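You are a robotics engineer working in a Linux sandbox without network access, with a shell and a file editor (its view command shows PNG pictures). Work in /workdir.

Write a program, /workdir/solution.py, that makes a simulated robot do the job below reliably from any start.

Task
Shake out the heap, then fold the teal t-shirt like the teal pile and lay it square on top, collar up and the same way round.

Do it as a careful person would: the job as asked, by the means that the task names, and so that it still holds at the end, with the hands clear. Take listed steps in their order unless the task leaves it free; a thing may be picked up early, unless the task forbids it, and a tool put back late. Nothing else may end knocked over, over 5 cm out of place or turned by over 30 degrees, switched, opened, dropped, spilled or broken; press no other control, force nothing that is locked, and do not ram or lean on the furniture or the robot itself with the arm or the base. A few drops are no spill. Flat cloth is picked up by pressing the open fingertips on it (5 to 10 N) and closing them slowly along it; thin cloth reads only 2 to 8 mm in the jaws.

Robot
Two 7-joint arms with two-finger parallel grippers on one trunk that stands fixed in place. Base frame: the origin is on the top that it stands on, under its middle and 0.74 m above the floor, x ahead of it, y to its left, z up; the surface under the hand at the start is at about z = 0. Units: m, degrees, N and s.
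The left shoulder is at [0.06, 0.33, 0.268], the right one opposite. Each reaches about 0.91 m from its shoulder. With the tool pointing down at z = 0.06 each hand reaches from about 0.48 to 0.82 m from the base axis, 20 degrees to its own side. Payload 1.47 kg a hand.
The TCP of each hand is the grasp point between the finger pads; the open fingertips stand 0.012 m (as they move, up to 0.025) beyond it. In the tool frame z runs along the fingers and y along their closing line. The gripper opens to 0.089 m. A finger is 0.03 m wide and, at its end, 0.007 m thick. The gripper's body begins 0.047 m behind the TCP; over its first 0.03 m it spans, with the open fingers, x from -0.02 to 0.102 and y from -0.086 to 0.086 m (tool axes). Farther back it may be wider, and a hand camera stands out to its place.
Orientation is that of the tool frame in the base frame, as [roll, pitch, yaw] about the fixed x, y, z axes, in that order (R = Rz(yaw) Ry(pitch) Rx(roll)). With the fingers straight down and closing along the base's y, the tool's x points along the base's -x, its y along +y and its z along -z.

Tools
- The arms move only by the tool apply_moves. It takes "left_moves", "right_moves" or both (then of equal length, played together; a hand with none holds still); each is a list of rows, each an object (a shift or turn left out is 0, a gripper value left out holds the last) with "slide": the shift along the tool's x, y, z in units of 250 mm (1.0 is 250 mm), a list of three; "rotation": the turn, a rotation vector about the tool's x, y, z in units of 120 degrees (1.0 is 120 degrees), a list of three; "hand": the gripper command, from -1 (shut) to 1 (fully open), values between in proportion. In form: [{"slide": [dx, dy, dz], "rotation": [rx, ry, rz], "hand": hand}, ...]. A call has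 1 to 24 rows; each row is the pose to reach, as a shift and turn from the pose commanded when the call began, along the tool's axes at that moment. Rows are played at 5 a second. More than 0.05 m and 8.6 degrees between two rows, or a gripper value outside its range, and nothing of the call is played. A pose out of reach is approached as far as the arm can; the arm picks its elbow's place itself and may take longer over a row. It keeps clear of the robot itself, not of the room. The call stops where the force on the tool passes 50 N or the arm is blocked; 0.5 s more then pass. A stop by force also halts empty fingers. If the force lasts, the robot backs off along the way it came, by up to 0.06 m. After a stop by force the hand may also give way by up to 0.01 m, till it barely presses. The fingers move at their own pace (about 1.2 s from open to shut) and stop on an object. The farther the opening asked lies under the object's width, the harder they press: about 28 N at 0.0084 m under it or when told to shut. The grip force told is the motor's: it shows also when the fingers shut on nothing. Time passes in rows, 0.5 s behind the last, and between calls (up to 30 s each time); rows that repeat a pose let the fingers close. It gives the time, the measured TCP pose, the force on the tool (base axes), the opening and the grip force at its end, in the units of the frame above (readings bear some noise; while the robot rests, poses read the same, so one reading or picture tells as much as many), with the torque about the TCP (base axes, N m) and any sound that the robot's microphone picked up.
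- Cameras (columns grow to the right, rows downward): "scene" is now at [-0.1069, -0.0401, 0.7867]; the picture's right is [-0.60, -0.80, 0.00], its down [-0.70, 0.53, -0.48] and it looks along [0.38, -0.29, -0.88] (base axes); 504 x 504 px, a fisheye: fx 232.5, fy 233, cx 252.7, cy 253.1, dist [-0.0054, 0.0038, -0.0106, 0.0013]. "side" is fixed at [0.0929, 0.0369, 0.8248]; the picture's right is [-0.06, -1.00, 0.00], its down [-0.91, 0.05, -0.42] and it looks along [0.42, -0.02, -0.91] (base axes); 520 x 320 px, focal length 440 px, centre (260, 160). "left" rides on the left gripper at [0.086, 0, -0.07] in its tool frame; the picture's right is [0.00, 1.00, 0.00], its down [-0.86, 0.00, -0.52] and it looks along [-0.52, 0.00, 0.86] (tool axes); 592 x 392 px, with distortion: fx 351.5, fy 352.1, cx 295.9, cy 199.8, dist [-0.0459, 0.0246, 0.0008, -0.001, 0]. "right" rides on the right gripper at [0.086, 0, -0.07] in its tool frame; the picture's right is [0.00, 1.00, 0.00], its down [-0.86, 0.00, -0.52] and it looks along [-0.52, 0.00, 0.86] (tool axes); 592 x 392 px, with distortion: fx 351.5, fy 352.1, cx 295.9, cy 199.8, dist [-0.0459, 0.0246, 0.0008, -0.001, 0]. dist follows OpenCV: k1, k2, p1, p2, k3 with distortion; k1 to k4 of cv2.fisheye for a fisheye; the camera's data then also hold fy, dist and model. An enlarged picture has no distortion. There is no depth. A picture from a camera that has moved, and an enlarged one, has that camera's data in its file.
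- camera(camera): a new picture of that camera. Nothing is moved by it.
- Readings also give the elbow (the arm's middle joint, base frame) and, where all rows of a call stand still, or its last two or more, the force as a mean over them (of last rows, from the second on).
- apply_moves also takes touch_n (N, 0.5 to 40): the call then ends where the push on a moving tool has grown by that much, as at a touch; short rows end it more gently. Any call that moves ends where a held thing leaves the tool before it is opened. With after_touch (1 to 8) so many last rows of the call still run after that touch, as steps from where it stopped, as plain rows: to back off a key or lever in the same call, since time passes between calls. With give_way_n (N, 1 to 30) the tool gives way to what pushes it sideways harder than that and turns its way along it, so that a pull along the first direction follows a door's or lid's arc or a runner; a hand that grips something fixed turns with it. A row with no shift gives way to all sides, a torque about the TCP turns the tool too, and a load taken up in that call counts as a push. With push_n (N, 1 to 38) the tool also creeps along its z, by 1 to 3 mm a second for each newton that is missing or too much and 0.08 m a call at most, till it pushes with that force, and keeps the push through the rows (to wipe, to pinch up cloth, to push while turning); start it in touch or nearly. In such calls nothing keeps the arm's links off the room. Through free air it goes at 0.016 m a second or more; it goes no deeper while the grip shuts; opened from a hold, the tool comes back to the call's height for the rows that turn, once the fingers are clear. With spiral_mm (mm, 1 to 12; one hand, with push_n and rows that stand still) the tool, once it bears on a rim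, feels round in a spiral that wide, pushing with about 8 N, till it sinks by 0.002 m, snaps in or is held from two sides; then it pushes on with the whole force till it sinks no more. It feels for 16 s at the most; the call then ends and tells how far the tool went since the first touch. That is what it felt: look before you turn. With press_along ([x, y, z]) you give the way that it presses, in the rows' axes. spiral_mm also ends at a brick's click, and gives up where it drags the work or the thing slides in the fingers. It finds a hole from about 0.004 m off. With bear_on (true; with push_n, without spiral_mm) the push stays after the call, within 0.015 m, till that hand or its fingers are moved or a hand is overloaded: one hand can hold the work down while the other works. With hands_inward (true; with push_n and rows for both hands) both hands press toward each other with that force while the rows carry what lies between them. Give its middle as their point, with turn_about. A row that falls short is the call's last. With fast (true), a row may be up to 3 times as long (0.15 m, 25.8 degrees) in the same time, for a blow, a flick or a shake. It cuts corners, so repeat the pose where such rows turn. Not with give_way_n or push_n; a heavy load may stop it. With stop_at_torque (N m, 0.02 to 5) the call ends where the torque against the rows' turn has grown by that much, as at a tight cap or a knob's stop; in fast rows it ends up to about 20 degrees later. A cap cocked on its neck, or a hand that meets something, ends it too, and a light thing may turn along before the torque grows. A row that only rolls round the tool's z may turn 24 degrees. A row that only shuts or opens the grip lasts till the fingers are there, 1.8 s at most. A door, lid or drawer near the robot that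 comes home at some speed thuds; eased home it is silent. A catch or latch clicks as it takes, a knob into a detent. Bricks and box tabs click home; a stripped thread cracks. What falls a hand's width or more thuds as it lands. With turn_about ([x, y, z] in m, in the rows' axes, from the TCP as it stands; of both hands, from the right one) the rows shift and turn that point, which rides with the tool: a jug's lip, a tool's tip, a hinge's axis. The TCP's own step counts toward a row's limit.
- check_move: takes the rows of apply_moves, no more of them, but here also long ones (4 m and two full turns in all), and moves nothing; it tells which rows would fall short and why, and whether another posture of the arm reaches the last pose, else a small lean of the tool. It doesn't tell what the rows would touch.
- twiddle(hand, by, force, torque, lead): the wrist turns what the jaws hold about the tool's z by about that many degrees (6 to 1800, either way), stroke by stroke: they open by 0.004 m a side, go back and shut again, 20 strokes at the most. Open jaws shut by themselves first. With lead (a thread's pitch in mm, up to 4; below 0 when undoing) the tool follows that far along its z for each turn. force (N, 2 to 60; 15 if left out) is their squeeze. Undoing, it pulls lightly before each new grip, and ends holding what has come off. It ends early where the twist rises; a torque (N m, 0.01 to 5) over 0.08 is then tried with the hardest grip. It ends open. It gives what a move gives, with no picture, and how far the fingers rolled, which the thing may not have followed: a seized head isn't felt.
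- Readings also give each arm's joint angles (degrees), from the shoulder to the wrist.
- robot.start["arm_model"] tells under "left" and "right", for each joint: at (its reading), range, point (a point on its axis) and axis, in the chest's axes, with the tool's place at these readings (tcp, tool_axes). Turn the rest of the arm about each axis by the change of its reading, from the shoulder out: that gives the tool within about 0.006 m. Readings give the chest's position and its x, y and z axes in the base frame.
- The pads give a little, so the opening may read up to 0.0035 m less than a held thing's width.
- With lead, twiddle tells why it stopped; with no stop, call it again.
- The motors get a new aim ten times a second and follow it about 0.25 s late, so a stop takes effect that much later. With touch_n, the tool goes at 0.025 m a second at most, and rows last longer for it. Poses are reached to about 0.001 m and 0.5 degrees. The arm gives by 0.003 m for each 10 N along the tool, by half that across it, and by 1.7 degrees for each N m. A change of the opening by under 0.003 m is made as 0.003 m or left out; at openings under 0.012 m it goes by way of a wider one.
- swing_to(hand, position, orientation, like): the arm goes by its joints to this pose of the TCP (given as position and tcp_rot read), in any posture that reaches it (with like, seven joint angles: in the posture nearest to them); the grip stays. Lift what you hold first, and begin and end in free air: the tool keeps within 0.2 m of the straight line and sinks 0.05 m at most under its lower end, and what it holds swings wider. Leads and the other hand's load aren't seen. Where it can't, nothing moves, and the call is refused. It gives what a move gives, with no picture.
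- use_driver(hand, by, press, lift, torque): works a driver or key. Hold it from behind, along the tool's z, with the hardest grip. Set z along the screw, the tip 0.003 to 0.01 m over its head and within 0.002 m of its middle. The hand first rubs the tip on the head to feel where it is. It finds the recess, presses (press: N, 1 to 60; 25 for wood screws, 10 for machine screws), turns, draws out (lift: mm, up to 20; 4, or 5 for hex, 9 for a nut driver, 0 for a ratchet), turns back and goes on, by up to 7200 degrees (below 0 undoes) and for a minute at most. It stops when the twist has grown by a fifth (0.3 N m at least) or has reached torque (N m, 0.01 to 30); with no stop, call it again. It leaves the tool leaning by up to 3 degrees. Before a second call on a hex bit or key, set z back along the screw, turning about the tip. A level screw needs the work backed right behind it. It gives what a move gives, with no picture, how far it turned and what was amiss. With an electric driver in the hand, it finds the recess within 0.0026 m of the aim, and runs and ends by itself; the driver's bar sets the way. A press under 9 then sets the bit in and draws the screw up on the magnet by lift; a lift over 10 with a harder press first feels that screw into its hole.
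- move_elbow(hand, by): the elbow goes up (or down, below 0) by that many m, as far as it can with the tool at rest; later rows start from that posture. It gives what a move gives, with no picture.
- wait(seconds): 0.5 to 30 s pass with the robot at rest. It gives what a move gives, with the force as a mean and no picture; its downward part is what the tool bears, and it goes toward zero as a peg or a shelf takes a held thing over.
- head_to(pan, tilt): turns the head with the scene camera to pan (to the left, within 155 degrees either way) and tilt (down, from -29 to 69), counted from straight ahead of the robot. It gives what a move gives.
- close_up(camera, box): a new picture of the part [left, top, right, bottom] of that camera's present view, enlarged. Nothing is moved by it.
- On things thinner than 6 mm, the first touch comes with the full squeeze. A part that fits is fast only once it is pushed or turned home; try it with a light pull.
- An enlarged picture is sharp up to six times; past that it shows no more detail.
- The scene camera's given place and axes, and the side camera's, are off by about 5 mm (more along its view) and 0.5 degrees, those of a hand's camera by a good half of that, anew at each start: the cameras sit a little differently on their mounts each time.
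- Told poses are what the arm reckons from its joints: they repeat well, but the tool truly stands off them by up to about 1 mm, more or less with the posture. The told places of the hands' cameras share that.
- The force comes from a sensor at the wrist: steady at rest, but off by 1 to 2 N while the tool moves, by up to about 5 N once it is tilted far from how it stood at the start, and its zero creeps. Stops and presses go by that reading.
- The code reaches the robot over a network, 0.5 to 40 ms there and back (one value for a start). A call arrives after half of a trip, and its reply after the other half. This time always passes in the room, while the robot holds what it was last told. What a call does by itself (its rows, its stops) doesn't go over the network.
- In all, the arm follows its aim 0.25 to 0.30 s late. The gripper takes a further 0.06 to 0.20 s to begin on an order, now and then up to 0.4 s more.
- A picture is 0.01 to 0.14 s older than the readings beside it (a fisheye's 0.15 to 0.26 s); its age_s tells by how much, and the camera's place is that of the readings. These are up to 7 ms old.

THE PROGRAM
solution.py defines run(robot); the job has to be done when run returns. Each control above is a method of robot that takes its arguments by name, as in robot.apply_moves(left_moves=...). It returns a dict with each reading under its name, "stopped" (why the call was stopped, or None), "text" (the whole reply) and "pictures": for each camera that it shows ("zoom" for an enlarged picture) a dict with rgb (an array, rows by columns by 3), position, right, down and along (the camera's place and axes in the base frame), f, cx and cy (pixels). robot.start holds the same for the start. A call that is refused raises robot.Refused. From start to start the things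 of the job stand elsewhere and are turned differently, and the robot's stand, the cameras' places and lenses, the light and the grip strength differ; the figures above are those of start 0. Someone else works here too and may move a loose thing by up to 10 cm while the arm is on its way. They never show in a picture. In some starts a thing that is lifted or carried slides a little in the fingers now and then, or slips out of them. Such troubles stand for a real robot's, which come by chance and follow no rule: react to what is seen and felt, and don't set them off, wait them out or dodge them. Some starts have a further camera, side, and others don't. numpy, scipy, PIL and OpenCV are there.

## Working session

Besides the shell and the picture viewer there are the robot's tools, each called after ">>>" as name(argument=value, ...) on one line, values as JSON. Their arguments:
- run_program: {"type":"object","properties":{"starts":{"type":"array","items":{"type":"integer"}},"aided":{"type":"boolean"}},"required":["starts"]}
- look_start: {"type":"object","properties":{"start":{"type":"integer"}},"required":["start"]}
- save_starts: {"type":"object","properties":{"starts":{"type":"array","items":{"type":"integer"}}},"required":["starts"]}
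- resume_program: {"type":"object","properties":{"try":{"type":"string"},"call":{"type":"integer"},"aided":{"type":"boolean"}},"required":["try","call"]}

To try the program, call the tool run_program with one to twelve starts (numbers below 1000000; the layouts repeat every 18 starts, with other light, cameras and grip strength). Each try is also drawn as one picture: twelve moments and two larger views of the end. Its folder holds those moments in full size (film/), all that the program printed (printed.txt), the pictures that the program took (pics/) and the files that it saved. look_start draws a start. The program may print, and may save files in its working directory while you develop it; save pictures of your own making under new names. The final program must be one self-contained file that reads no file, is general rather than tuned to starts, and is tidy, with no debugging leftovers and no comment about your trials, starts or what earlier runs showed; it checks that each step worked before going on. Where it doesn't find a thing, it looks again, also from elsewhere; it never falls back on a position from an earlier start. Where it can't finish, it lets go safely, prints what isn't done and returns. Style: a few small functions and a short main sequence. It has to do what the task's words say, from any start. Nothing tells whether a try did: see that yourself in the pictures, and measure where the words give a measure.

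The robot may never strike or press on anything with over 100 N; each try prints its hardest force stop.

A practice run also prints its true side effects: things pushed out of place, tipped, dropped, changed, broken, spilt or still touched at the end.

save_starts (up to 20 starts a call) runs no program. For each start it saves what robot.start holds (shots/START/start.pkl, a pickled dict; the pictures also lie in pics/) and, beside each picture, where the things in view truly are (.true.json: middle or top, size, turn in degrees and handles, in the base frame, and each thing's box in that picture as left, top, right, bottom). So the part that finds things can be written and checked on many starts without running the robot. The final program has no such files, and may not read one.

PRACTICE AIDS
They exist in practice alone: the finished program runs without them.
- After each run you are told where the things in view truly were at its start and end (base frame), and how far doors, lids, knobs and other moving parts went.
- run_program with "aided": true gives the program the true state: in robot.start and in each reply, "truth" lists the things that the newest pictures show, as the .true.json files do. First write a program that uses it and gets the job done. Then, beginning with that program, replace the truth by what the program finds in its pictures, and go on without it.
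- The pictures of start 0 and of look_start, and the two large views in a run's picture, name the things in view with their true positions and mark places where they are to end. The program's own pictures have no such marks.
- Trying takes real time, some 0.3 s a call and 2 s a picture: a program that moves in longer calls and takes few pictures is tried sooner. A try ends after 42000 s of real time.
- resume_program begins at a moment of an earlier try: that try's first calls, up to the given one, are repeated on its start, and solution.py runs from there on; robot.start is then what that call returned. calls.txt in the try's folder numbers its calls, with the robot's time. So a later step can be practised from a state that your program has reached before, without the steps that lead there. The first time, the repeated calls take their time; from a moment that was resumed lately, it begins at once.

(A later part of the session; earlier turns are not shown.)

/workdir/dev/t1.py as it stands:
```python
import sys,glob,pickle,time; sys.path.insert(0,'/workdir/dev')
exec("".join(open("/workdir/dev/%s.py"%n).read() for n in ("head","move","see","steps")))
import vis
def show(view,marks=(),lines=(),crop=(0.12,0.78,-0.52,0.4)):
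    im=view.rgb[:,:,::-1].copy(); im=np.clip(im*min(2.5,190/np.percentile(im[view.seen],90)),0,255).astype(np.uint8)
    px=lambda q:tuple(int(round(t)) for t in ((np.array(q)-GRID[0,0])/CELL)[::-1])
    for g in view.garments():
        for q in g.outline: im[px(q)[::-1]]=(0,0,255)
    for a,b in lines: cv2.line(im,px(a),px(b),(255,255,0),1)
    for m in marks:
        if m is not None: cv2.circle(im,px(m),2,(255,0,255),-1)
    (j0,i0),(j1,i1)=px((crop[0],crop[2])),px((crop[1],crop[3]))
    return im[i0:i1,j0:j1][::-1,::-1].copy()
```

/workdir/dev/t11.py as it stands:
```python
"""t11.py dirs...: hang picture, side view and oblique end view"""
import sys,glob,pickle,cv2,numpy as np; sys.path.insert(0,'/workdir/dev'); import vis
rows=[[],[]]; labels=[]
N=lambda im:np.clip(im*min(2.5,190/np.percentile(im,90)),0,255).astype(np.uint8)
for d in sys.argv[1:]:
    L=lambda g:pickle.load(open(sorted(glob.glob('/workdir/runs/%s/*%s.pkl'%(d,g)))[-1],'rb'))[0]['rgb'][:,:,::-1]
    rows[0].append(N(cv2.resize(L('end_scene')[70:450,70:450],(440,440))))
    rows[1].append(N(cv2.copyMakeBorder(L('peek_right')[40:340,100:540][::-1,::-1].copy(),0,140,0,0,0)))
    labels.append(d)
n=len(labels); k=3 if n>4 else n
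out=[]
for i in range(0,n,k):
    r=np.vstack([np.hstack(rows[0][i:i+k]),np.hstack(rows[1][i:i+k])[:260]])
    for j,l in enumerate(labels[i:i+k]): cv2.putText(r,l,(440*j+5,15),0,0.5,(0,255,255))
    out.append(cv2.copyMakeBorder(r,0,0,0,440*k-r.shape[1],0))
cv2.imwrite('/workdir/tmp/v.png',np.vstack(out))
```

```bash
cd /workdir; cat dev/t9.py; python dev/t9.py 019 39 40 50 53 26 29; grep -h "LOOK" runs/019_start*/log.txt | cut -c1-220
```

```text
"""t9.py RUN starts...: pile before and after, in the pile's true frame"""
exec(open('/workdir/dev/t1.py').read())
import re
run=sys.argv[1]; ims=[];labels=[]
def rect(p,c,ang,z,res=0.001,h=0.16):
    a=np.arange(h,-h,-res); U,V=np.meshgrid(a,a,indexing='ij')
    P=c+U[...,None]*way(ang)+V[...,None]*way(ang+90)
    uv=project(p,np.dstack([P,np.full(U.shape,z)])).astype(np.float32)
    im=cv2.remap(p['rgb'][:,:,::-1].copy(),uv,None,cv2.INTER_CUBIC)
    px=lambda u,v:(int(round((h-v)/res)),int(round((h-u)/res)))
    cv2.rectangle(im,px(0.107,0.088),px(-0.107,-0.088),(255,255,0),1)
    cv2.rectangle(im,px(0.1145+0.015,0.0945+0.015),px(-0.1145-0.015,-0.0945-0.015),(0,0,255),1)
    return im
for s in sys.argv[2:]:
    d=glob.glob('/workdir/runs/%s/'%(s if '_' in s else run+'_start'+s))[0]
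    log=open(d+'log.txt').read()
    if 'RESUMED' in log: cams=eval(re.search(r'SAVED = (.*)',open(d+'solution.py').read()).group(1))['cams']; log+=''.join('camera error %s\n'%c for c in cams)
    errs=[np.array(eval(m))/1000 for m in re.findall(r'camera error (\[.*?\])',log)]
    m=re.search(r'PILE (\[.*?\]) (\[.*?\])',log); c=np.array(eval(m.group(1))); ang=eval(m.group(2))[0]
    for f,z in [(f,0.06) for f in sorted(glob.glob(d+'*stack_faults_left.pkl'))]:
        p,t,r=pickle.load(open(f,'rb')); p=dict(p,position=p['position']+errs[0]@camera_axes(p))
        ims.append(rect(p,c,ang,z)); labels.append(s)
vis.sheet(ims,4,labels=labels)
LOOK area 0.029 motif [0.457, -0.085] 0.0022
LOOK area 0.082 motif [0.481, -0.263] 0.0046 fault 0.0019 w 0.320 head -84.7 len 0.294 corners [[0.599, -0.021], [0.28, -0.052]] hem [0.14, -0.18] most [0.192, -0.237]
LOOK area 0.139 motif [0.487, -0.163] 0.0092 fault 0.0019 w 0.308 head 29.9 len 0.439 corners [[0.193, -0.163], [0.356, -0.424]] hem [0.147, -0.161] most [0.196, -0.211]
LOOK area 0.106 motif [0.459, -0.098] 0.0092 fault 0.0014 w 0.237 head 29.1 len 0.441 corners [[0.187, -0.159], [0.314, -0.36]] hem [0.079, -0.158] most [0.082, -0.244]
LOOK area 0.070 motif [0.475, -0.117] 0.0093 fault 0.0012 w 0.170 head 29.5 len 0.433 corners [[0.197, -0.161], [0.279, -0.31]] hem [0.098, -0.072] most [0.099, -0.089]
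LOOK area 0.032 motif False 0.0000
LOOK area 0.095 motif [0.62, -0.187] 0.0065 fault 0.0011 w 0.314 head 5.5 len 0.319 corners [[0.341, -0.054], [0.378, -0.366]] hem [0.159, -0.155] most [0.185, -0.215]
LOOK area 0.139 motif [0.485, -0.167] 0.0090 fault 0.0012 w 0.312 head 29.7 len 0.440 corners [[0.183, -0.165], [0.345, -0.432]] hem [0.151, -0.161] most [0.19, -0.204]
LOOK area 0.107 motif [0.454, -0.098] 0.0089 fault 0.0008 w 0.231 head 30.7 len 0.437 corners [[0.186, -0.166], [0.305, -0.364]] hem [0.078, -0.153] most [0.085, -0.222]
LOOK area 0.074 motif [0.469, -0.118] 0.0097 fault 0.0014 w 0.178 head 29.8 len 0.435 corners [[0.193, -0.169], [0.28, -0.325]] hem [0.093, -0.085] most [0.093, -0.087]
LOOK area 0.032 motif False 0.0000
LOOK area 0.095 motif [0.609, -0.189] 0.0065 fault 0.0012 w 0.320 head 6.5 len 0.320 corners [[0.335, -0.059], [0.38, -0.375]] hem [0.161, -0.159] most [0.187, -0.219]
LOOK area 0.139 motif [0.476, -0.172] 0.0087 fault 0.0010 w 0.315 head 31.1 len 0.437 corners [[0.178, -0.171], [0.344, -0.439]] hem [0.154, -0.16] most [0.18, -0.211]
LOOK area 0.108 motif [0.444, -0.102] 0.0087 fault 0.0012 w 0.230 head 30.6 len 0.441 corners [[0.18, -0.173], [0.301, -0.368]] hem [0.074, -0.156] most [0.082, -0.247]
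LOOK area 0.072 motif [0.463, -0.124] 0.0087 fault 0.0010 w 0.172 head 30.1 len 0.437 corners [[0.187, -0.177], [0.274, -0.326]] hem [0.092, -0.08] most [0.092, -0.083]
LOOK area 0.031 motif [0.46, -0.092] 0.0021
LOOK area 0.089 motif [0.442, -0.284] 0.0057 fault 0.0019 w 0.322 head -92.8 len 0.283 corners [[0.61, -0.052], [0.288, -0.037]] hem [0.156, -0.166] most [0.198, -0.25]
LOOK area 0.145 motif [0.483, -0.18] 0.0090 fault 0.0013 w 0.317 head 30.1 len 0.445 corners [[0.18, -0.175], [0.347, -0.445]] hem [0.155, -0.162] most [0.199, -0.252]
LOOK area 0.112 motif [0.455, -0.113] 0.0090 fault 0.0018 w 0.250 head 29.8 len 0.449 corners [[0.177, -0.171], [0.312, -0.381]] hem [0.087, -0.162] most [0.086, -0.251]
LOOK area 0.070 motif [0.477, -0.129] 0.0089 fault 0.0015 w 0.153 head 29.0 len 0.450 corners [[0.188, -0.178], [0.268, -0.308]] hem [0.097, -0.056] most [0.096, -0.086]
LOOK area 0.028 motif [0.453, -0.086] 0.0019
LOOK area 0.083 motif [0.475, -0.274] 0.0046 fault 0.0017 w 0.315 head -83.5 len 0.309 corners [[0.588, -0.028], [0.276, -0.067]] hem [0.141, -0.175] most [0.174, -0.239]
LOOK area 0.137 motif [0.483, -0.168] 0.0090 fault 0.0012 w 0.310 head 30.0 len 0.429 corners [[0.191, -0.16], [0.347, -0.428]] hem [0.153, -0.158] most [0.188, -0.24]
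LOOK area 0.102 motif [0.451, -0.102] 0.0090 fault 0.0018 w 0.227 head 29.6 len 0.433 corners [[0.182, -0.163], [0.304, -0.354]] hem [0.08, -0.146] most [0.08, -0.24]
LOOK area 0.070 motif [0.47, -0.122] 0.0101 fault 0.0013 w 0.172 head 26.8 len 0.432 corners [[0.192, -0.164], [0.273, -0.316]] hem [0.087, -0.085] most [0.086, -0.088]
LOOK area 0.033 motif False 0.0000
LOOK area 0.103 motif [0.623, -0.185] 0.0074 fault 0.0011 w 0.318 head 6.5 len 0.321 corners [[0.336, -0.058], [0.38, -0.373]] hem [0.159, -0.159] most [0.181, -0.219]
LOOK area 0.144 motif [0.484, -0.167] 0.0088 fault 0.0014 w 0.315 head 30.6 len 0.438 corners [[0.188, -0.165], [0.353, -0.433]] hem [0.152, -0.163] most [0.236, -0.21]
LOOK area 0.108 motif [0.454, -0.1] 0.0090 fault 0.0011 w 0.233 head 30.2 len 0.444 corners [[0.186, -0.168], [0.309, -0.366]] hem [0.076, -0.157] most [0.084, -0.24]
LOOK area 0.073 motif [0.469, -0.117] 0.0094 fault 0.0008 w 0.171 head 30.6 len 0.435 corners [[0.192, -0.169], [0.279, -0.316]] hem [0.096, -0.075] most [0.095, -0.095]
```

View /workdir/tmp/v.png

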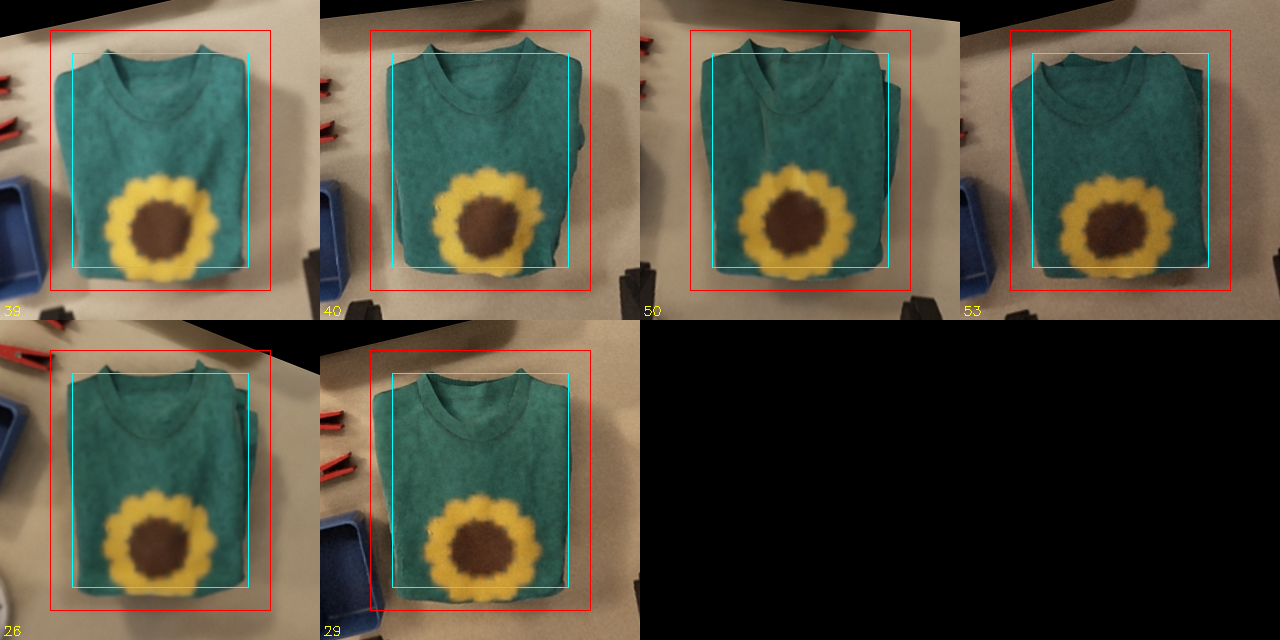

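```bash
cd /workdir; cat dev/t10.py; python dev/t10.py 019 39 40 50 53 26 29
```

```text
"""t10.py RUN starts: last three looks (flat, one side tucked, strip), rotated upright round the print"""
exec(open('/workdir/dev/t1.py').read())
import re
run=sys.argv[1]; rows=[[],[],[]]; labels=[[],[],[]]
for s in sys.argv[2:]:
    d='/workdir/runs/%s_start%s/'%(run,s); log=open(d+'log.txt').read()
    he=np.array(eval(re.search(r'head error (\[.*?\])',log).group(1)))
    fs=sorted(glob.glob(d+'*look_scene.pkl'))[-3:]
    for k,f in enumerate(fs):
        p,t,r=pickle.load(open(f,'rb')); p=dict(p,position=p['position']+he)
        v=View(p); gs=[g for g in v.garments() if g.area>0.055]
        if not gs: continue
        g=gs[0]; c=g.motif if g.motif is not None else g.middle
        a=np.arange(0.22,-0.3,-0.0015); b=np.arange(0.24 if k<2 else 0.15,-0.24 if k<2 else -0.15,-0.0015); 
        b=np.arange(0.19,-0.25,-0.0015)
        U,V=np.meshgrid(a,b,indexing='ij'); Pn=c+U[...,None]*way(30)+V[...,None]*way(120)
        uv=project(p,np.dstack([Pn,np.full(U.shape,0.006)])).astype(np.float32)
        im=cv2.remap(p['rgb'][:,:,::-1].copy(),uv,None,cv2.INTER_CUBIC)
        im=np.clip(im*min(2.5,190/np.percentile(im,90)),0,255).astype(np.uint8)
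        rows[k].append(im); labels[k].append(s)
vis.sheet(sum(rows,[]),len(rows[0]),labels=sum(labels,[]))
```

View /workdir/tmp/v.png

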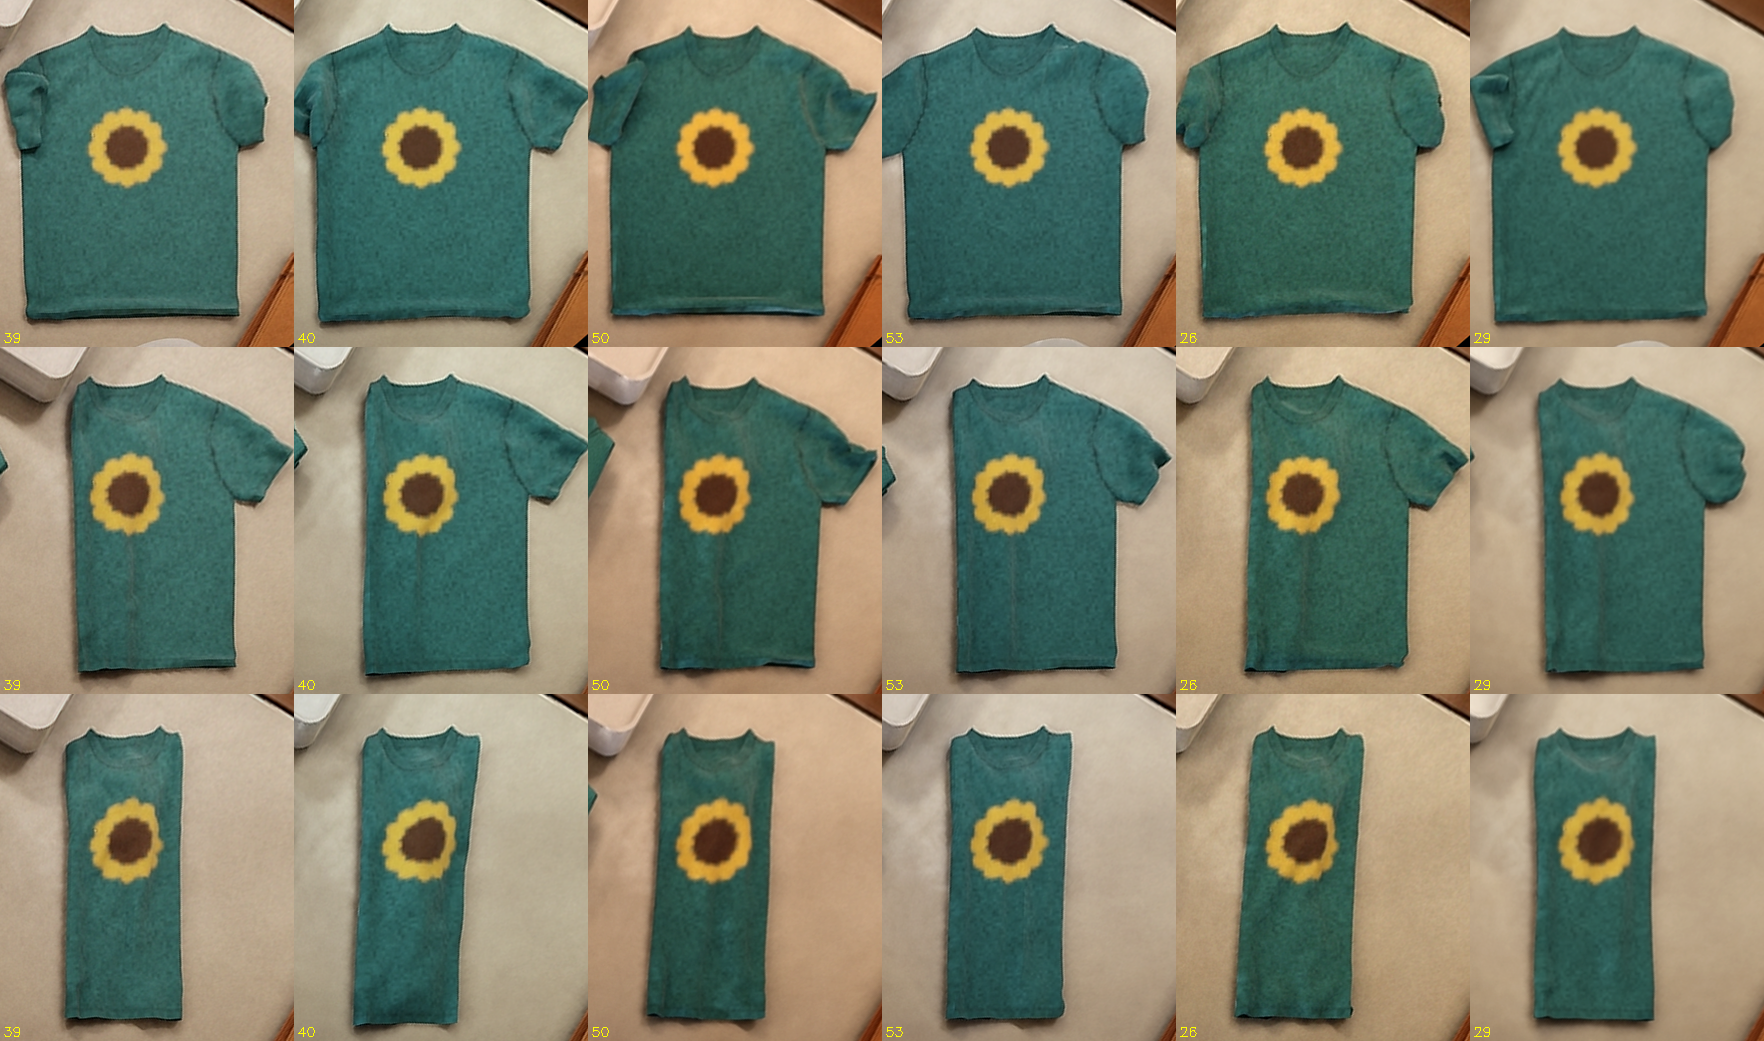

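```bash
cd /workdir; for s in 53 29; do sed -n '/== stack$/,$p' runs/019_start$s/log.txt | cut -c1-250; grep PILE runs/019_start$s/log.txt | cut -c1-200; grep -B1 -A1 "== stack$" runs/019_start$s/log.txt | cut -c1-400; done; cat dev/t15.py
```

```text
== stack
 #75 swing t=121.5 real=2235 | [0.361, 0.17, 0.27] w=0.0294 F=[0, 0, 0] [22, -27, 5, 135, 2, 71, 144] | [0.33, -0.541, 0.3] w=0.0304 F=[0, 0, 0] [-15, -28, -18, 130, -9, 77, -60] 
 #76 swing t=124.3 real=2245 | [0.361, 0.169, 0.271] w=0.0294 F=[0, 0, 0] [22, -27, 5, 135, 2, 72, 144] | [0.401, -0.4, 0.27] w=0.0304 F=[0, 0, 0] [-12, -25, 0, 134, 0, 71, 50] 
 #77 apply fast t=126.5 real=2252 | [0.383, -0.085, 0.17] w=0.0496 F=[0, 0, 0] [31, 15, 23, 110, -7, 57, 175] | [0.448, -0.204, 0.171] w=0.0506 F=[0, 0, 0] [-2, -8, 20, 135, 4, 52, 77] 
   offset [-0.016, 0.0] agreement 0.98 spot [0.384, -0.085]
   offset [-0.014, 0.002] agreement 0.90 spot [0.449, -0.205]
 #80 apply fast t=127.4 real=2258 | [0.362, -0.071, 0.15] w=0.0499 F=[0, 0, 0] [31, 12, 23, 117, -6, 52, 176] | [0.425, -0.187, 0.1] w=0.0506 F=[0, 0, 1] [-1, -3, 22, 144, 1, 39, 82] 
 #81 apply fast t=128.3 real=2261 | [0.362, -0.07, 0.15] w=0.0496 F=[0, 0, 0] [31, 12, 23, 117, -6, 52, 176] | [0.424, -0.187, 0.068] w=0.0506 F=[0, 0, 0] [-1, 2, 22, 145, -2, 34, 84] 
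 #82 apply t=129.5 real=2276 | [0.362, -0.07, 0.15] w=0.0496 F=[0, 0, 0] [31, 12, 23, 117, -6, 52, 176] | [0.424, -0.186, 0.039] w=0.0506 F=[0, 0, 0] [0, 7, 21, 145, -5, 28, 87] 
 #83 apply push_n t=135.8 real=2459 | [0.362, -0.07, 0.15] w=0.0496 F=[0, 0, 0] [31, 12, 23, 117, -6, 52, 176] | [0.426, -0.186, 0.029] w=0.0067 F=[0, -1, 7] [0, 9, 20, 145, -8, 26, 89] 
 #84 apply t=137.0 real=2499 | [0.362, -0.07, 0.15] w=0.0496 F=[0, 0, 0] [31, 12, 23, 117, -6, 52, 176] | [0.429, -0.195, 0.033] w=0.0067 F=[0, 1, 5] [-16, 13, 27, 140, 25, 37, 52] 
 #85 apply fast t=137.9 real=2530 | [0.378, -0.102, 0.069] w=0.0496 F=[0, 0, 0] [46, 25, 9, 112, -5, 44, 175] | [0.429, -0.195, 0.033] w=0.0067 F=[0, 1, 5] [-16, 13, 27, 140, 25, 37, 52] 
 #86 apply t=139.0 real=2565 | [0.379, -0.101, 0.038] w=0.0496 F=[0, 0, 0] [46, 28, 8, 113, -6, 40, 176] | [0.429, -0.195, 0.033] w=0.0067 F=[0, 1, 5] [-16, 14, 27, 140, 25, 37, 52] 
 #87 apply push_n t=142.2 real=2684 | [0.38, -0.104, 0.03] w=0.0067 F=[0, 0, 7] [46, 30, 8, 113, -6, 38, 176] | [0.429, -0.195, 0.033] w=0.0067 F=[0, 1, 5] [-16, 14, 27, 140, 25, 37, 52] 
 #88 apply t=145.5 real=2792 | [0.374, -0.094, 0.325] w=0.0067 F=[0, 0, 0] [51, 1, 2, 103, 2, 66, 170] | [0.428, -0.192, 0.328] w=0.0067 F=[0, 1, 0] [-12, -16, 22, 115, 17, 84, 69] 
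 #89 apply t=148.5 real=2895 | [0.459, 0.189, 0.305] w=0.0064 F=[0, 0, 0] [40, -12, -24, 117, 6, 74, 92] | [0.432, 0.082, 0.304] w=0.0064 F=[0, 0, 0] [3, 10, 47, 98, -2, 65, 153] 
 #91 apply t=151.6 real=3014 | [0.238, 0.241, 0.086] w=0.0064 F=[0, 0, 1] [31, -40, -17, 174, -2, 51, 96] | [0.213, 0.134, 0.086] w=0.0064 F=[0, 1, 0] [30, 13, 40, 135, 3, 23, 168] 
 #92 apply t=152.5 real=3050 | [0.237, 0.241, 0.125] w=0.0397 F=[0, 0, 0] [31, -47, -16, 171, -2, 62, 99] | [0.212, 0.133, 0.125] w=0.0397 F=[0, 1, -1] [26, 7, 43, 134, 11, 30, 163] 
 #93 apply t=153.5 real=3065 | [0.26, 0.241, 0.127] w=0.0397 F=[0, 0, 0] [29, -51, -18, 174, -3, 55, 95] | [0.232, 0.125, 0.128] w=0.0397 F=[0, 0, 0] [30, 6, 40, 133, -4, 32, 176] 
 #94 apply t=154.8 real=3070 | [0.259, 0.241, 0.127] w=0.0000 F=[0, 0, 0] [29, -51, -17, 174, -3, 56, 96] | [0.23, 0.125, 0.126] w=0.0000 F=[0, 0, 0] [30, 6, 39, 133, -5, 32, 176] 
 #95 apply t=156.6 real=3110 | [0.229, 0.248, 0.122] w=0.0000 F=[0, 0, 0] [29, -54, -16, 174, -4, 63, 98] | [0.202, 0.131, 0.122] w=0.0000 F=[0, 0, 0] [26, 6, 45, 135, 6, 29, 169] 
 #96 apply fast t=157.5 real=3129 | [0.285, 0.261, 0.222] w=0.0000 F=[0, 0, 0] [29, -52, -19, 158, -4, 73, 95] | [0.245, 0.096, 0.222] w=0.0000 F=[0, 0, 0] [22, -11, 42, 130, 13, 48, 160] 
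 #97 apply fast t=159.3 real=3135 | [0.285, 0.261, 0.222] w=0.0000 F=[0, 0, 0] [29, -52, -18, 158, -4, 73, 95] | [0.283, -0.001, 0.115] w=0.0000 F=[1, 1, -1] [61, -11, -2, 156, 107, 12, 59] 
 #99 apply fast t=160.7 real=3143 | [0.285, 0.261, 0.222] w=0.0000 F=[0, 0, 0] [29, -52, -18, 158, -4, 73, 95] | [0.245, 0.096, 0.223] w=0.0000 F=[0, 0, 0] [14, -12, 49, 129, 15, 49, 158] 
== stack_faults
 #100 apply fast t=162.7 real=3150 | [0.285, 0.261, 0.222] w=0.0000 F=[0, 0, 0] [29, -52, -18, 158, -4, 73, 95] | [0.329, -0.54, 0.297] w=0.0000 F=[0, 0, 0] [-2, -31, -29, 130, -14, 78, 80] 
 #101 swing t=164.7 real=3158 | [0.361, 0.17, 0.27] w=0.0000 F=[0, 0, 0] [27, -26, 1, 135, 0, 72, 28] | [0.329, -0.54, 0.297] w=0.0000 F=[0, 0, 0] [-2, -31, -29, 130, -15, 78, 80] 
 #102 apply fast t=165.9 real=3162 | [0.337, 0.17, 0.378] w=0.0621 F=[0, 1, 0] [26, -36, 4, 126, -1, 83, 30] | [0.329, -0.54, 0.297] w=0.0000 F=[0, 0, 0] [-2, -31, -29, 131, -15, 78, 80] 
 #104 apply fast t=167.3 real=3169 | [0.33, 0.42, 0.3] w=0.0890 F=[0, 0, 0] [18, -44, -26, 138, -17, 84, 0] | [0.331, -0.54, 0.3] w=0.0000 F=[0, 0, 0] [-2, -31, -29, 130, -14, 78, 80] 
On the pile ['it sticks out by 2.1 cm']
END neck [0.092, 0.031, 0.05] corners [[0.1, -0.058, 0.056], [0.068, 0.112, 0.037], [-0.121, 0.075, 0.055], [-0.1, -0.091, 0.056]] own [[0.088, 0.056, 0.055], [0.061, -0.028, 0.05], [0.043, -0.011, 0.061], [0.034, -0.005, 0.055]] 0.081
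PILE [0.304, 0.169] [-13.449, 0.213, 0.177, 0.038, 0.893] head error [0.006, -0.006, 0.0] neck [0.645, -0.078] left 0.054 {'name': 'folded teal t-shirt', 'centre': [0.3, 0.167, 0.031], 'size': [0.189,
    truth {'own_corners': [[0.21, -0.216, 0.002], [0.254, -0.272, 0.009], [0.549, -0.105, 0.004], [0.524, -0.084, 0.001]], 'neck': [0.595, -0.036, 0.002], 'top_z': 0.028, 'lies_open': 0.51}
== stack
 #75 swing t=121.5 real=2235 | [0.361, 0.17, 0.27] w=0.0294 F=[0, 0, 0] [22, -27, 5, 135, 2, 71, 144] | [0.33, -0.541, 0.3] w=0.0304 F=[0, 0, 0] [-15, -28, -18, 130, -9, 77, -60] 
== stack
 #75 swing t=129.4 real=2392 | [0.36, 0.17, 0.27] w=0.0296 F=[0, 1, 0] [22, -27, 5, 136, 2, 71, 145] | [0.33, -0.54, 0.3] w=0.0296 F=[0, 0, 0] [-16, -29, -18, 131, -9, 77, -60] 
 #76 swing t=132.4 real=2400 | [0.36, 0.17, 0.27] w=0.0296 F=[0, 1, 0] [22, -27, 5, 136, 2, 71, 145] | [0.4, -0.4, 0.271] w=0.0296 F=[0, 0, 0] [-12, -25, 0, 134, 0, 71, 48] 
 #77 apply fast t=134.6 real=2406 | [0.381, -0.085, 0.17] w=0.0497 F=[0, 1, 0] [37, 14, 16, 110, -5, 56, 175] | [0.449, -0.204, 0.169] w=0.0497 F=[0, 0, 0] [-3, -8, 20, 135, 3, 52, 76] 
   offset [-0.012, 0.0] agreement 0.97 spot [0.381, -0.086]
   offset [-0.009, -0.004] agreement 0.87 spot [0.448, -0.204]
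 #80 apply fast t=135.4 real=2410 | [0.364, -0.075, 0.151] w=0.0497 F=[0, 0, -1] [38, 12, 16, 115, -4, 53, 176] | [0.428, -0.189, 0.101] w=0.0497 F=[0, 0, 0] [-1, -2, 22, 143, 2, 39, 80] 
 #81 apply fast t=136.4 real=2413 | [0.363, -0.075, 0.15] w=0.0497 F=[0, 1, 0] [38, 12, 16, 115, -4, 53, 176] | [0.428, -0.189, 0.068] w=0.0497 F=[0, 0, 0] [-1, 2, 22, 144, -1, 33, 82] 
 #82 apply t=137.3 real=2420 | [0.363, -0.075, 0.15] w=0.0497 F=[0, 1, 0] [38, 12, 16, 115, -4, 53, 176] | [0.428, -0.189, 0.039] w=0.0497 F=[0, 0, 0] [-1, 8, 21, 144, -7, 28, 87] 
 #83 apply push_n t=140.0 real=2501 | [0.363, -0.075, 0.15] w=0.0497 F=[0, 0, 0] [38, 12, 16, 115, -4, 53, 176] | [0.431, -0.188, 0.031] w=0.0088 F=[1, 1, 8] [-1, 9, 21, 145, -7, 26, 86] 
 #84 apply t=141.2 real=2544 | [0.363, -0.075, 0.15] w=0.0497 F=[0, 0, 0] [38, 12, 16, 115, -4, 53, 176] | [0.432, -0.198, 0.034] w=0.0083 F=[2, 0, 8] [-16, 14, 27, 138, 23, 38, 52] 
 #85 apply fast t=142.1 real=2581 | [0.38, -0.105, 0.069] w=0.0497 F=[0, 0, -1] [49, 25, 4, 112, -3, 43, 175] | [0.432, -0.198, 0.033] w=0.0083 F=[1, 0, 8] [-16, 14, 27, 138, 23, 38, 52] 
 #86 apply t=143.1 real=2615 | [0.381, -0.106, 0.039] w=0.0497 F=[0, 0, 0] [50, 29, 4, 112, -3, 40, 175] | [0.432, -0.198, 0.033] w=0.0083 F=[2, 0, 8] [-16, 14, 27, 138, 23, 38, 52] 
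 #87 apply push_n t=146.0 real=2716 | [0.382, -0.107, 0.029] w=0.0068 F=[0, 0, 7] [50, 30, 4, 112, -3, 38, 176] | [0.432, -0.198, 0.033] w=0.0083 F=[1, 0, 8] [-16, 14, 27, 138, 23, 38, 52] 
 #88 apply t=149.3 real=2823 | [0.378, -0.098, 0.327] w=0.0068 F=[0, 0, 0] [54, 2, -2, 101, 2, 67, 172] | [0.431, -0.195, 0.328] w=0.0083 F=[0, 1, 0] [-12, -15, 22, 115, 16, 84, 68] 
 #89 apply t=152.4 real=2928 | [0.48, 0.218, 0.306] w=0.0068 F=[0, 1, 0] [41, -10, -29, 114, 6, 75, 87] | [0.455, 0.112, 0.307] w=0.0081 F=[1, 0, 0] [9, 19, 45, 88, -10, 68, 157] 
 #91 apply t=155.8 real=3058 | [0.256, 0.272, 0.086] w=0.0068 F=[0, 1, 1] [27, -41, -25, 174, -8, 50, 90] | [0.23, 0.164, 0.087] w=0.0081 F=[1, 0, 1] [43, 17, 27, 126, -2, 28, 174] 
 #92 apply t=156.8 real=3097 | [0.256, 0.271, 0.126] w=0.0400 F=[0, 1, 0] [27, -48, -23, 171, -8, 61, 93] | [0.23, 0.164, 0.126] w=0.0400 F=[0, 0, 0] [41, 13, 29, 125, 1, 34, 171] 
 #93 apply t=157.6 real=3105 | [0.279, 0.271, 0.126] w=0.0400 F=[0, 1, 0] [27, -47, -24, 171, -8, 55, 92] | [0.252, 0.155, 0.128] w=0.0400 F=[0, 1, 0] [42, 12, 26, 125, -6, 34, 175] 
 #94 apply t=158.8 real=3110 | [0.278, 0.271, 0.127] w=0.0000 F=[0, 1, 0] [26, -48, -24, 171, -8, 55, 91] | [0.25, 0.154, 0.126] w=0.0000 F=[0, 0, 0] [43, 12, 26, 126, -7, 33, 176] 
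 #95 apply t=160.6 real=3144 | [0.248, 0.278, 0.122] w=0.0000 F=[0, 1, 0] [24, -54, -23, 174, -9, 62, 92] | [0.221, 0.161, 0.122] w=0.0000 F=[0, 0, 0] [50, 11, 21, 126, 0, 32, 174] 
 #96 apply fast t=161.3 real=3149 | [0.305, 0.29, 0.221] w=0.0000 F=[0, 1, 0] [28, -48, -23, 155, -7, 72, 90] | [0.265, 0.125, 0.221] w=0.0000 F=[0, 1, 0] [45, -1, 20, 123, 4, 48, 166] 
 #97 apply fast t=163.3 real=3156 | [0.305, 0.29, 0.221] w=0.0000 F=[0, 1, 0] [28, -48, -23, 155, -7, 72, 90] | [0.305, 0.028, 0.116] w=0.0000 F=[0, 0, 0] [91, -5, -32, 149, 106, 10, 59] 
 #99 apply fast t=164.9 real=3164 | [0.306, 0.29, 0.221] w=0.0000 F=[0, 1, 0] [28, -48, -23, 155, -7, 72, 90] | [0.265, 0.126, 0.222] w=0.0000 F=[0, 1, 0] [42, -1, 23, 122, 3, 48, 166] 
== stack_faults
 #100 apply fast t=167.4 real=3174 | [0.306, 0.29, 0.221] w=0.0000 F=[0, 1, 0] [28, -48, -23, 155, -7, 72, 90] | [0.332, -0.539, 0.298] w=0.0000 F=[0, 0, 0] [18, -39, -42, 129, -25, 82, 90] 
 #101 swing t=169.4 real=3181 | [0.36, 0.17, 0.27] w=0.0000 F=[0, 1, 0] [27, -27, 1, 136, 0, 71, 28] | [0.332, -0.54, 0.298] w=0.0000 F=[0, 0, 0] [18, -39, -42, 129, -25, 82, 90] 
 #102 apply fast t=170.5 real=3185 | [0.359, 0.199, 0.379] w=0.0611 F=[0, 0, 0] [25, -35, 1, 125, -3, 82, 26] | [0.332, -0.539, 0.298] w=0.0000 F=[0, 0, 0] [18, -39, -42, 129, -25, 82, 90] 
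 #104 apply fast t=172.5 real=3192 | [0.331, 0.42, 0.301] w=0.0884 F=[0, 0, 0] [16, -43, -25, 138, -17, 84, 0] | [0.33, -0.54, 0.301] w=0.0000 F=[0, 0, 0] [18, -39, -41, 129, -25, 83, 90] 
On the pile []
END neck [0.094, 0.005, 0.043] corners [[0.093, -0.093, 0.048], [0.082, 0.107, 0.058], [-0.118, 0.074, 0.06], [-0.115, -0.081, 0.057]] own [[0.069, 0.079, 0.046], [0.056, -0.026, 0.049], [0.033, 0.004, 0.056], [0.023, 0.032, 0.061]] 0.083
PILE [0.324, 0.198] [-13.392, 0.215, 0.177, 0.038, 0.918] head error [0.011, -0.006, 0.0] neck [0.645, -0.076] left 0.084 {'name': 'folded teal t-shirt', 'centre': [0.324, 0.196, 0.031], 'size': [0.18
    truth {'own_corners': [[0.212, -0.219, 0.002], [0.239, -0.27, 0.002], [0.53, -0.104, 0.005], [0.493, -0.052, 0.001]], 'neck': [0.596, -0.039, 0.002], 'top_z': 0.03, 'lies_open': 0.52}
== stack
 #75 swing t=129.4 real=2392 | [0.36, 0.17, 0.27] w=0.0296 F=[0, 1, 0] [22, -27, 5, 136, 2, 71, 145] | [0.33, -0.54, 0.3] w=0.0296 F=[0, 0, 0] [-16, -29, -18, 131, -9, 77, -60] 
import sys,glob,pickle,cv2,re,numpy as np; sys.path.insert(0,'/workdir/dev'); import vis
ims=[];labels=[]
N=lambda im:np.clip(im*min(2.5,190/np.percentile(im,90)),0,255).astype(np.uint8)
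for d in sum([sorted(glob.glob('/workdir/runs/%s_start*/'%r)) for r in sys.argv[1:]],[]):
    fs=sorted(glob.glob(d+'*stack_scene.pkl'))
    if not fs: continue
    p,t,r=pickle.load(open(fs[-1],'rb'))
    ims.append(N(cv2.resize(p['rgb'][60:320,0:260,::-1],(360,360)))); labels.append(d[-12:-1])
    S=[x for x in t if x['name']=='teal t-shirt'][0]
    L,R=np.array(r['left_position']),np.array(r['right_position']); m=(L+R)/2; ac=(L-R)[:2]/np.linalg.norm((L-R)[:2]); al=np.array([ac[1],-ac[0]])
    loc=lambda q:[int(round(1000*x)) for x in ((q[:2]-m[:2])@al,(q[:2]-m[:2])@ac,q[2]-m[2])]
    log=open(d+'log.txt').read()
    p0,t0,r0=pickle.load(open(sorted(glob.glob(d+'*look_scene.pkl'))[-1],'rb')); S0=[x for x in t0 if x['name']=='teal t-shirt'][0]
    oc=np.array(S0['own_corners']); end=eval(re.search(r'own (\[\[.*\]\])',log[log.index('END'):]).group(1))
    print(d[-12:-1],'strip hem sep %3.0f'%(1000*np.linalg.norm(oc[0]-oc[1])),'hang',[loc(np.array(q)) for q in S['own_corners']+[S['neck']]],'end',[int(1000*e[1]) for e in end],'w %.1f %.1f'%(1000*r['left_gripper_width'],1000*r['right_gripper_width']))
vis.sheet(ims,4,labels=labels)
```

```bash
cd /workdir; python dev/t15.py 019; ls runs/019_start53 runs/019_start53/film
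```

```text
019_start26 strip hem sep  76 hang [[-6, 34, -212], [-11, -36, -205], [2, -8, -147], [-25, -12, -164], [21, 6, -223]] end [58, -65, -8, -13] w 6.8 6.5
019_start29 strip hem sep  58 hang [[-14, 43, -210], [-13, -16, -206], [-9, 2, -158], [-32, 20, -168], [23, 7, -218]] end [79, -26, 4, 32] w 6.8 8.1
019_start39 strip hem sep  89 hang [[-20, 41, -206], [-4, -34, -206], [-8, -15, -162], [-27, 9, -176], [24, 4, -224]] end [53, -50, -18, 19] w 6.5 6.5
019_start40 strip hem sep  68 hang [[-26, 47, -216], [-15, -40, -193], [-13, -13, -179], [-32, 10, -154], [30, 2, -224]] end [63, -57, -25, 10] w 6.4 4.1
019_start50 strip hem sep  73 hang [[-20, 30, -208], [3, -41, -212], [1, -22, -157], [-21, 6, -162], [66, 8, -214]] end [47, -88, -24, 12] w 5.9 6.3
019_start53 strip hem sep  72 hang [[-5, 45, -216], [-24, -23, -196], [2, -19, -164], [-21, -10, -165], [12, 16, -216]] end [56, -28, -11, -5] w 6.4 6.4
runs/019_start53:
calls.txt
film
film.png
log.txt
pics
printed.txt
s003_start_left.pkl
s004_start_right.pkl
s006_start_scene.pkl
s007_start_scene.pkl
s009_start_left.pkl
s011_start_left.pkl
s013_look_scene.pkl
s016_shake_out_left.pkl
s020_shake_out_left.pkl
s021_shake_out_right.pkl
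s029_shake_out_scene.pkl
s033_look_scene.pkl
s037_lay_flat_left.pkl
s038_lay_flat_right.pkl
s048_look_scene.pkl
s052_tuck_left.pkl
s053_tuck_right.pkl
s061_look_scene.pkl
s065_tuck_left.pkl
s066_tuck_right.pkl
s074_look_scene.pkl
s078_stack_left.pkl
s079_stack_right.pkl
s090_stack_scene.pkl
s098_peek_right.pkl
s103_stack_faults_left.pkl
s105_end_scene.pkl
s106_end_scene.pkl
solution.py

runs/019_start53/film:
00_0s.png
01_12s.png
02_31s.png
03_43s.png
04_54s.png
05_74s.png
06_88s.png
07_104s.png
08_118s.png
09_136s.png
10_163s.png
11_167s.png
```

View /workdir/tmp/v.png

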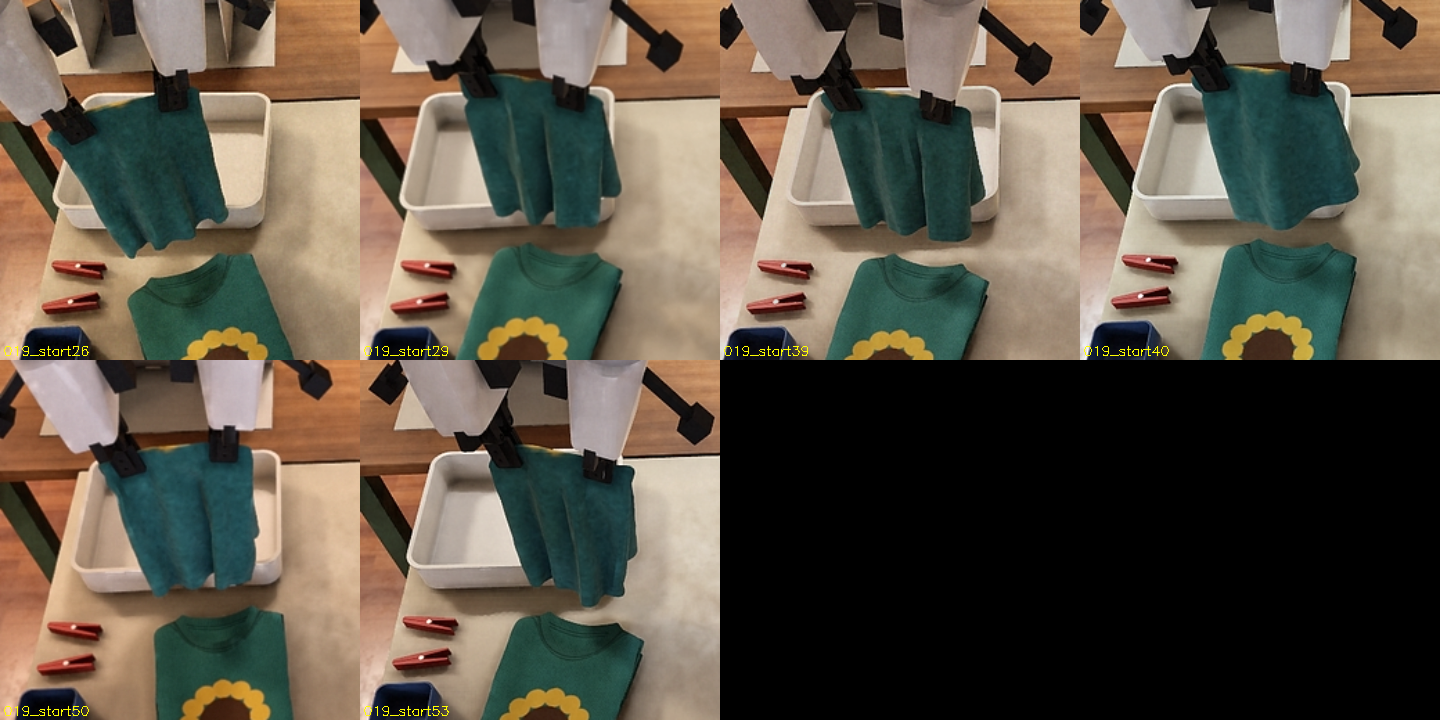

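```bash
cd /workdir; python dev/t11.py runs/019_start{39,40,50,53,26,29}/ 2>&1 | tail -3; head -c 1500 runs/019_start53/calls.txt
```

```text
    L=lambda g:pickle.load(open(sorted(glob.glob('/workdir/runs/%s/*%s.pkl'%(d,g)))[-1],'rb'))[0]['rgb'][:,:,::-1]
                                ~~~~~~~~~~~~~~~~~~~~~~~~~~~~~~~~~~~~~~~~~~~~~~~~~~~^^^^
IndexError: list index out of range
1 1.8 s apply_moves
2 3.3 s apply_moves
3 3.3 s camera
4 3.4 s camera
5 4.7 s head_to
6 4.7 s close_up
7 4.7 s close_up
8 5.9 s apply_moves
9 5.9 s camera
10 7.3 s apply_moves
11 7.3 s camera
12 8.8 s apply_moves
13 8.9 s close_up
14 10.7 s swing_to
15 12.2 s apply_moves
16 12.3 s camera
17 14.6 s swing_to
18 16.5 s swing_to
19 18.7 s apply_moves
20 18.7 s camera
21 18.7 s camera
22 19.9 s apply_moves
23 21.0 s apply_moves
24 24.1 s apply_moves
25 25.5 s apply_moves
26 27.8 s apply_moves
27 30.7 s apply_moves
28 32.2 s apply_moves
29 32.3 s close_up
30 35.5 s apply_moves
31 37.2 s apply_moves
32 39.8 s apply_moves
33 39.8 s close_up
34 43.0 s swing_to
35 48.3 s swing_to
36 49.7 s apply_moves
37 49.7 s camera
38 49.8 s camera
39 50.8 s apply_moves
40 51.8 s apply_moves
41 53.9 s apply_moves
42 58.1 s apply_moves
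43 60.6 s apply_moves
44 64.3 s apply_moves
45 68.1 s apply_moves
46 69.1 s apply_moves
47 71.2 s apply_moves
48 71.2 s close_up
49 74.3 s swing_to
50 76.3 s swing_to
51 78.5 s apply_moves
52 78.5 s camera
53 78.6 s camera
54 80.3 s apply_moves
55 81.3 s apply_moves
56 87.7 s apply_moves
57 90.4 s apply_moves
58 93.8 s apply_moves
59 94.9 s apply_moves
60 97.3 s apply_moves
61 97.3 s close_up
62 99.0 s swing_to
63 100.4 s swing_to
64 102.2 s apply_moves
65 102.3 s camera
66 102.3 s camera
67 104.3 s apply_moves
68 106.1 s apply_moves
69 108.4 s apply_moves
70 111.2 s apply_moves
71 113.5 s apply_moves
72 115.3 s apply_moves
73 118.3 s apply_moves
74 118.3 s close_up
75
```

View /workdir/tmp/v.png

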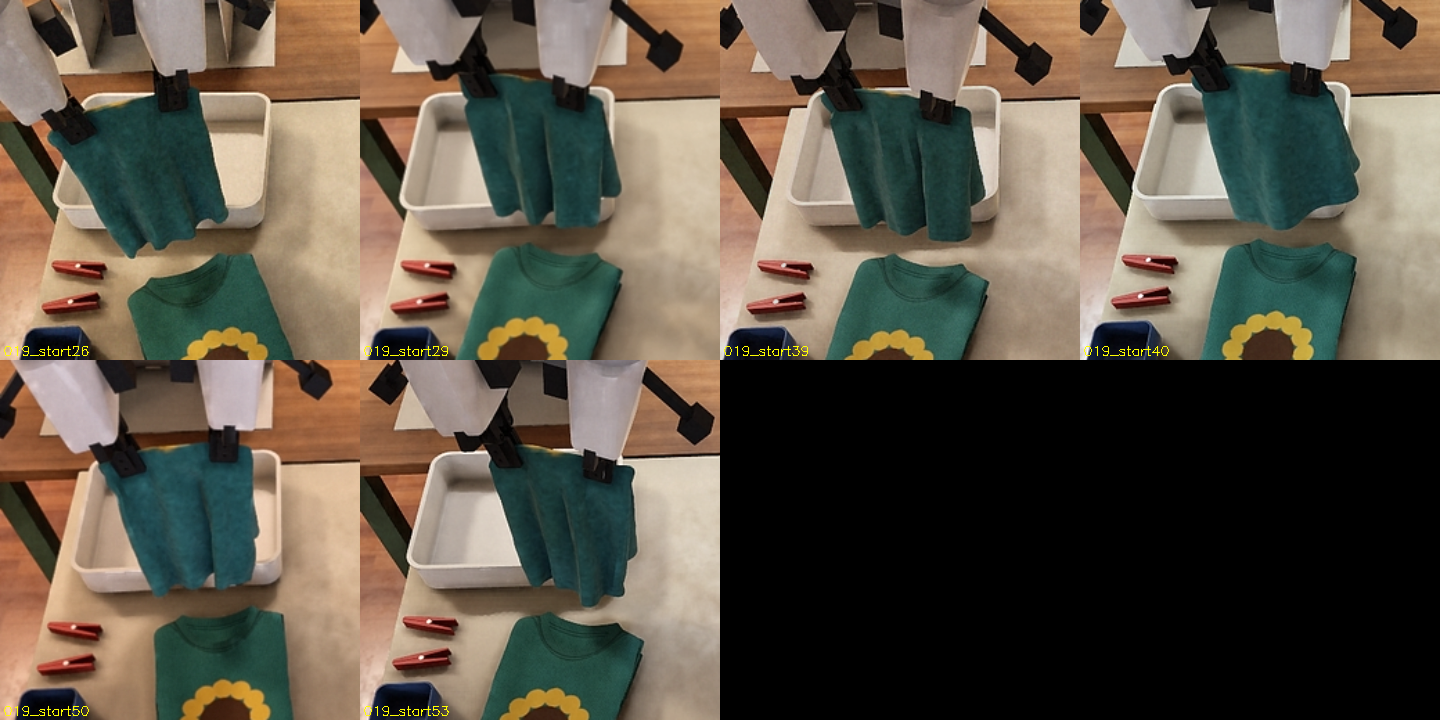

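```bash
cd /workdir; python dev/t11.py 019_start{39,40,50,53,26,29} 2>&1 | tail -3
```

```text
(no output)
```

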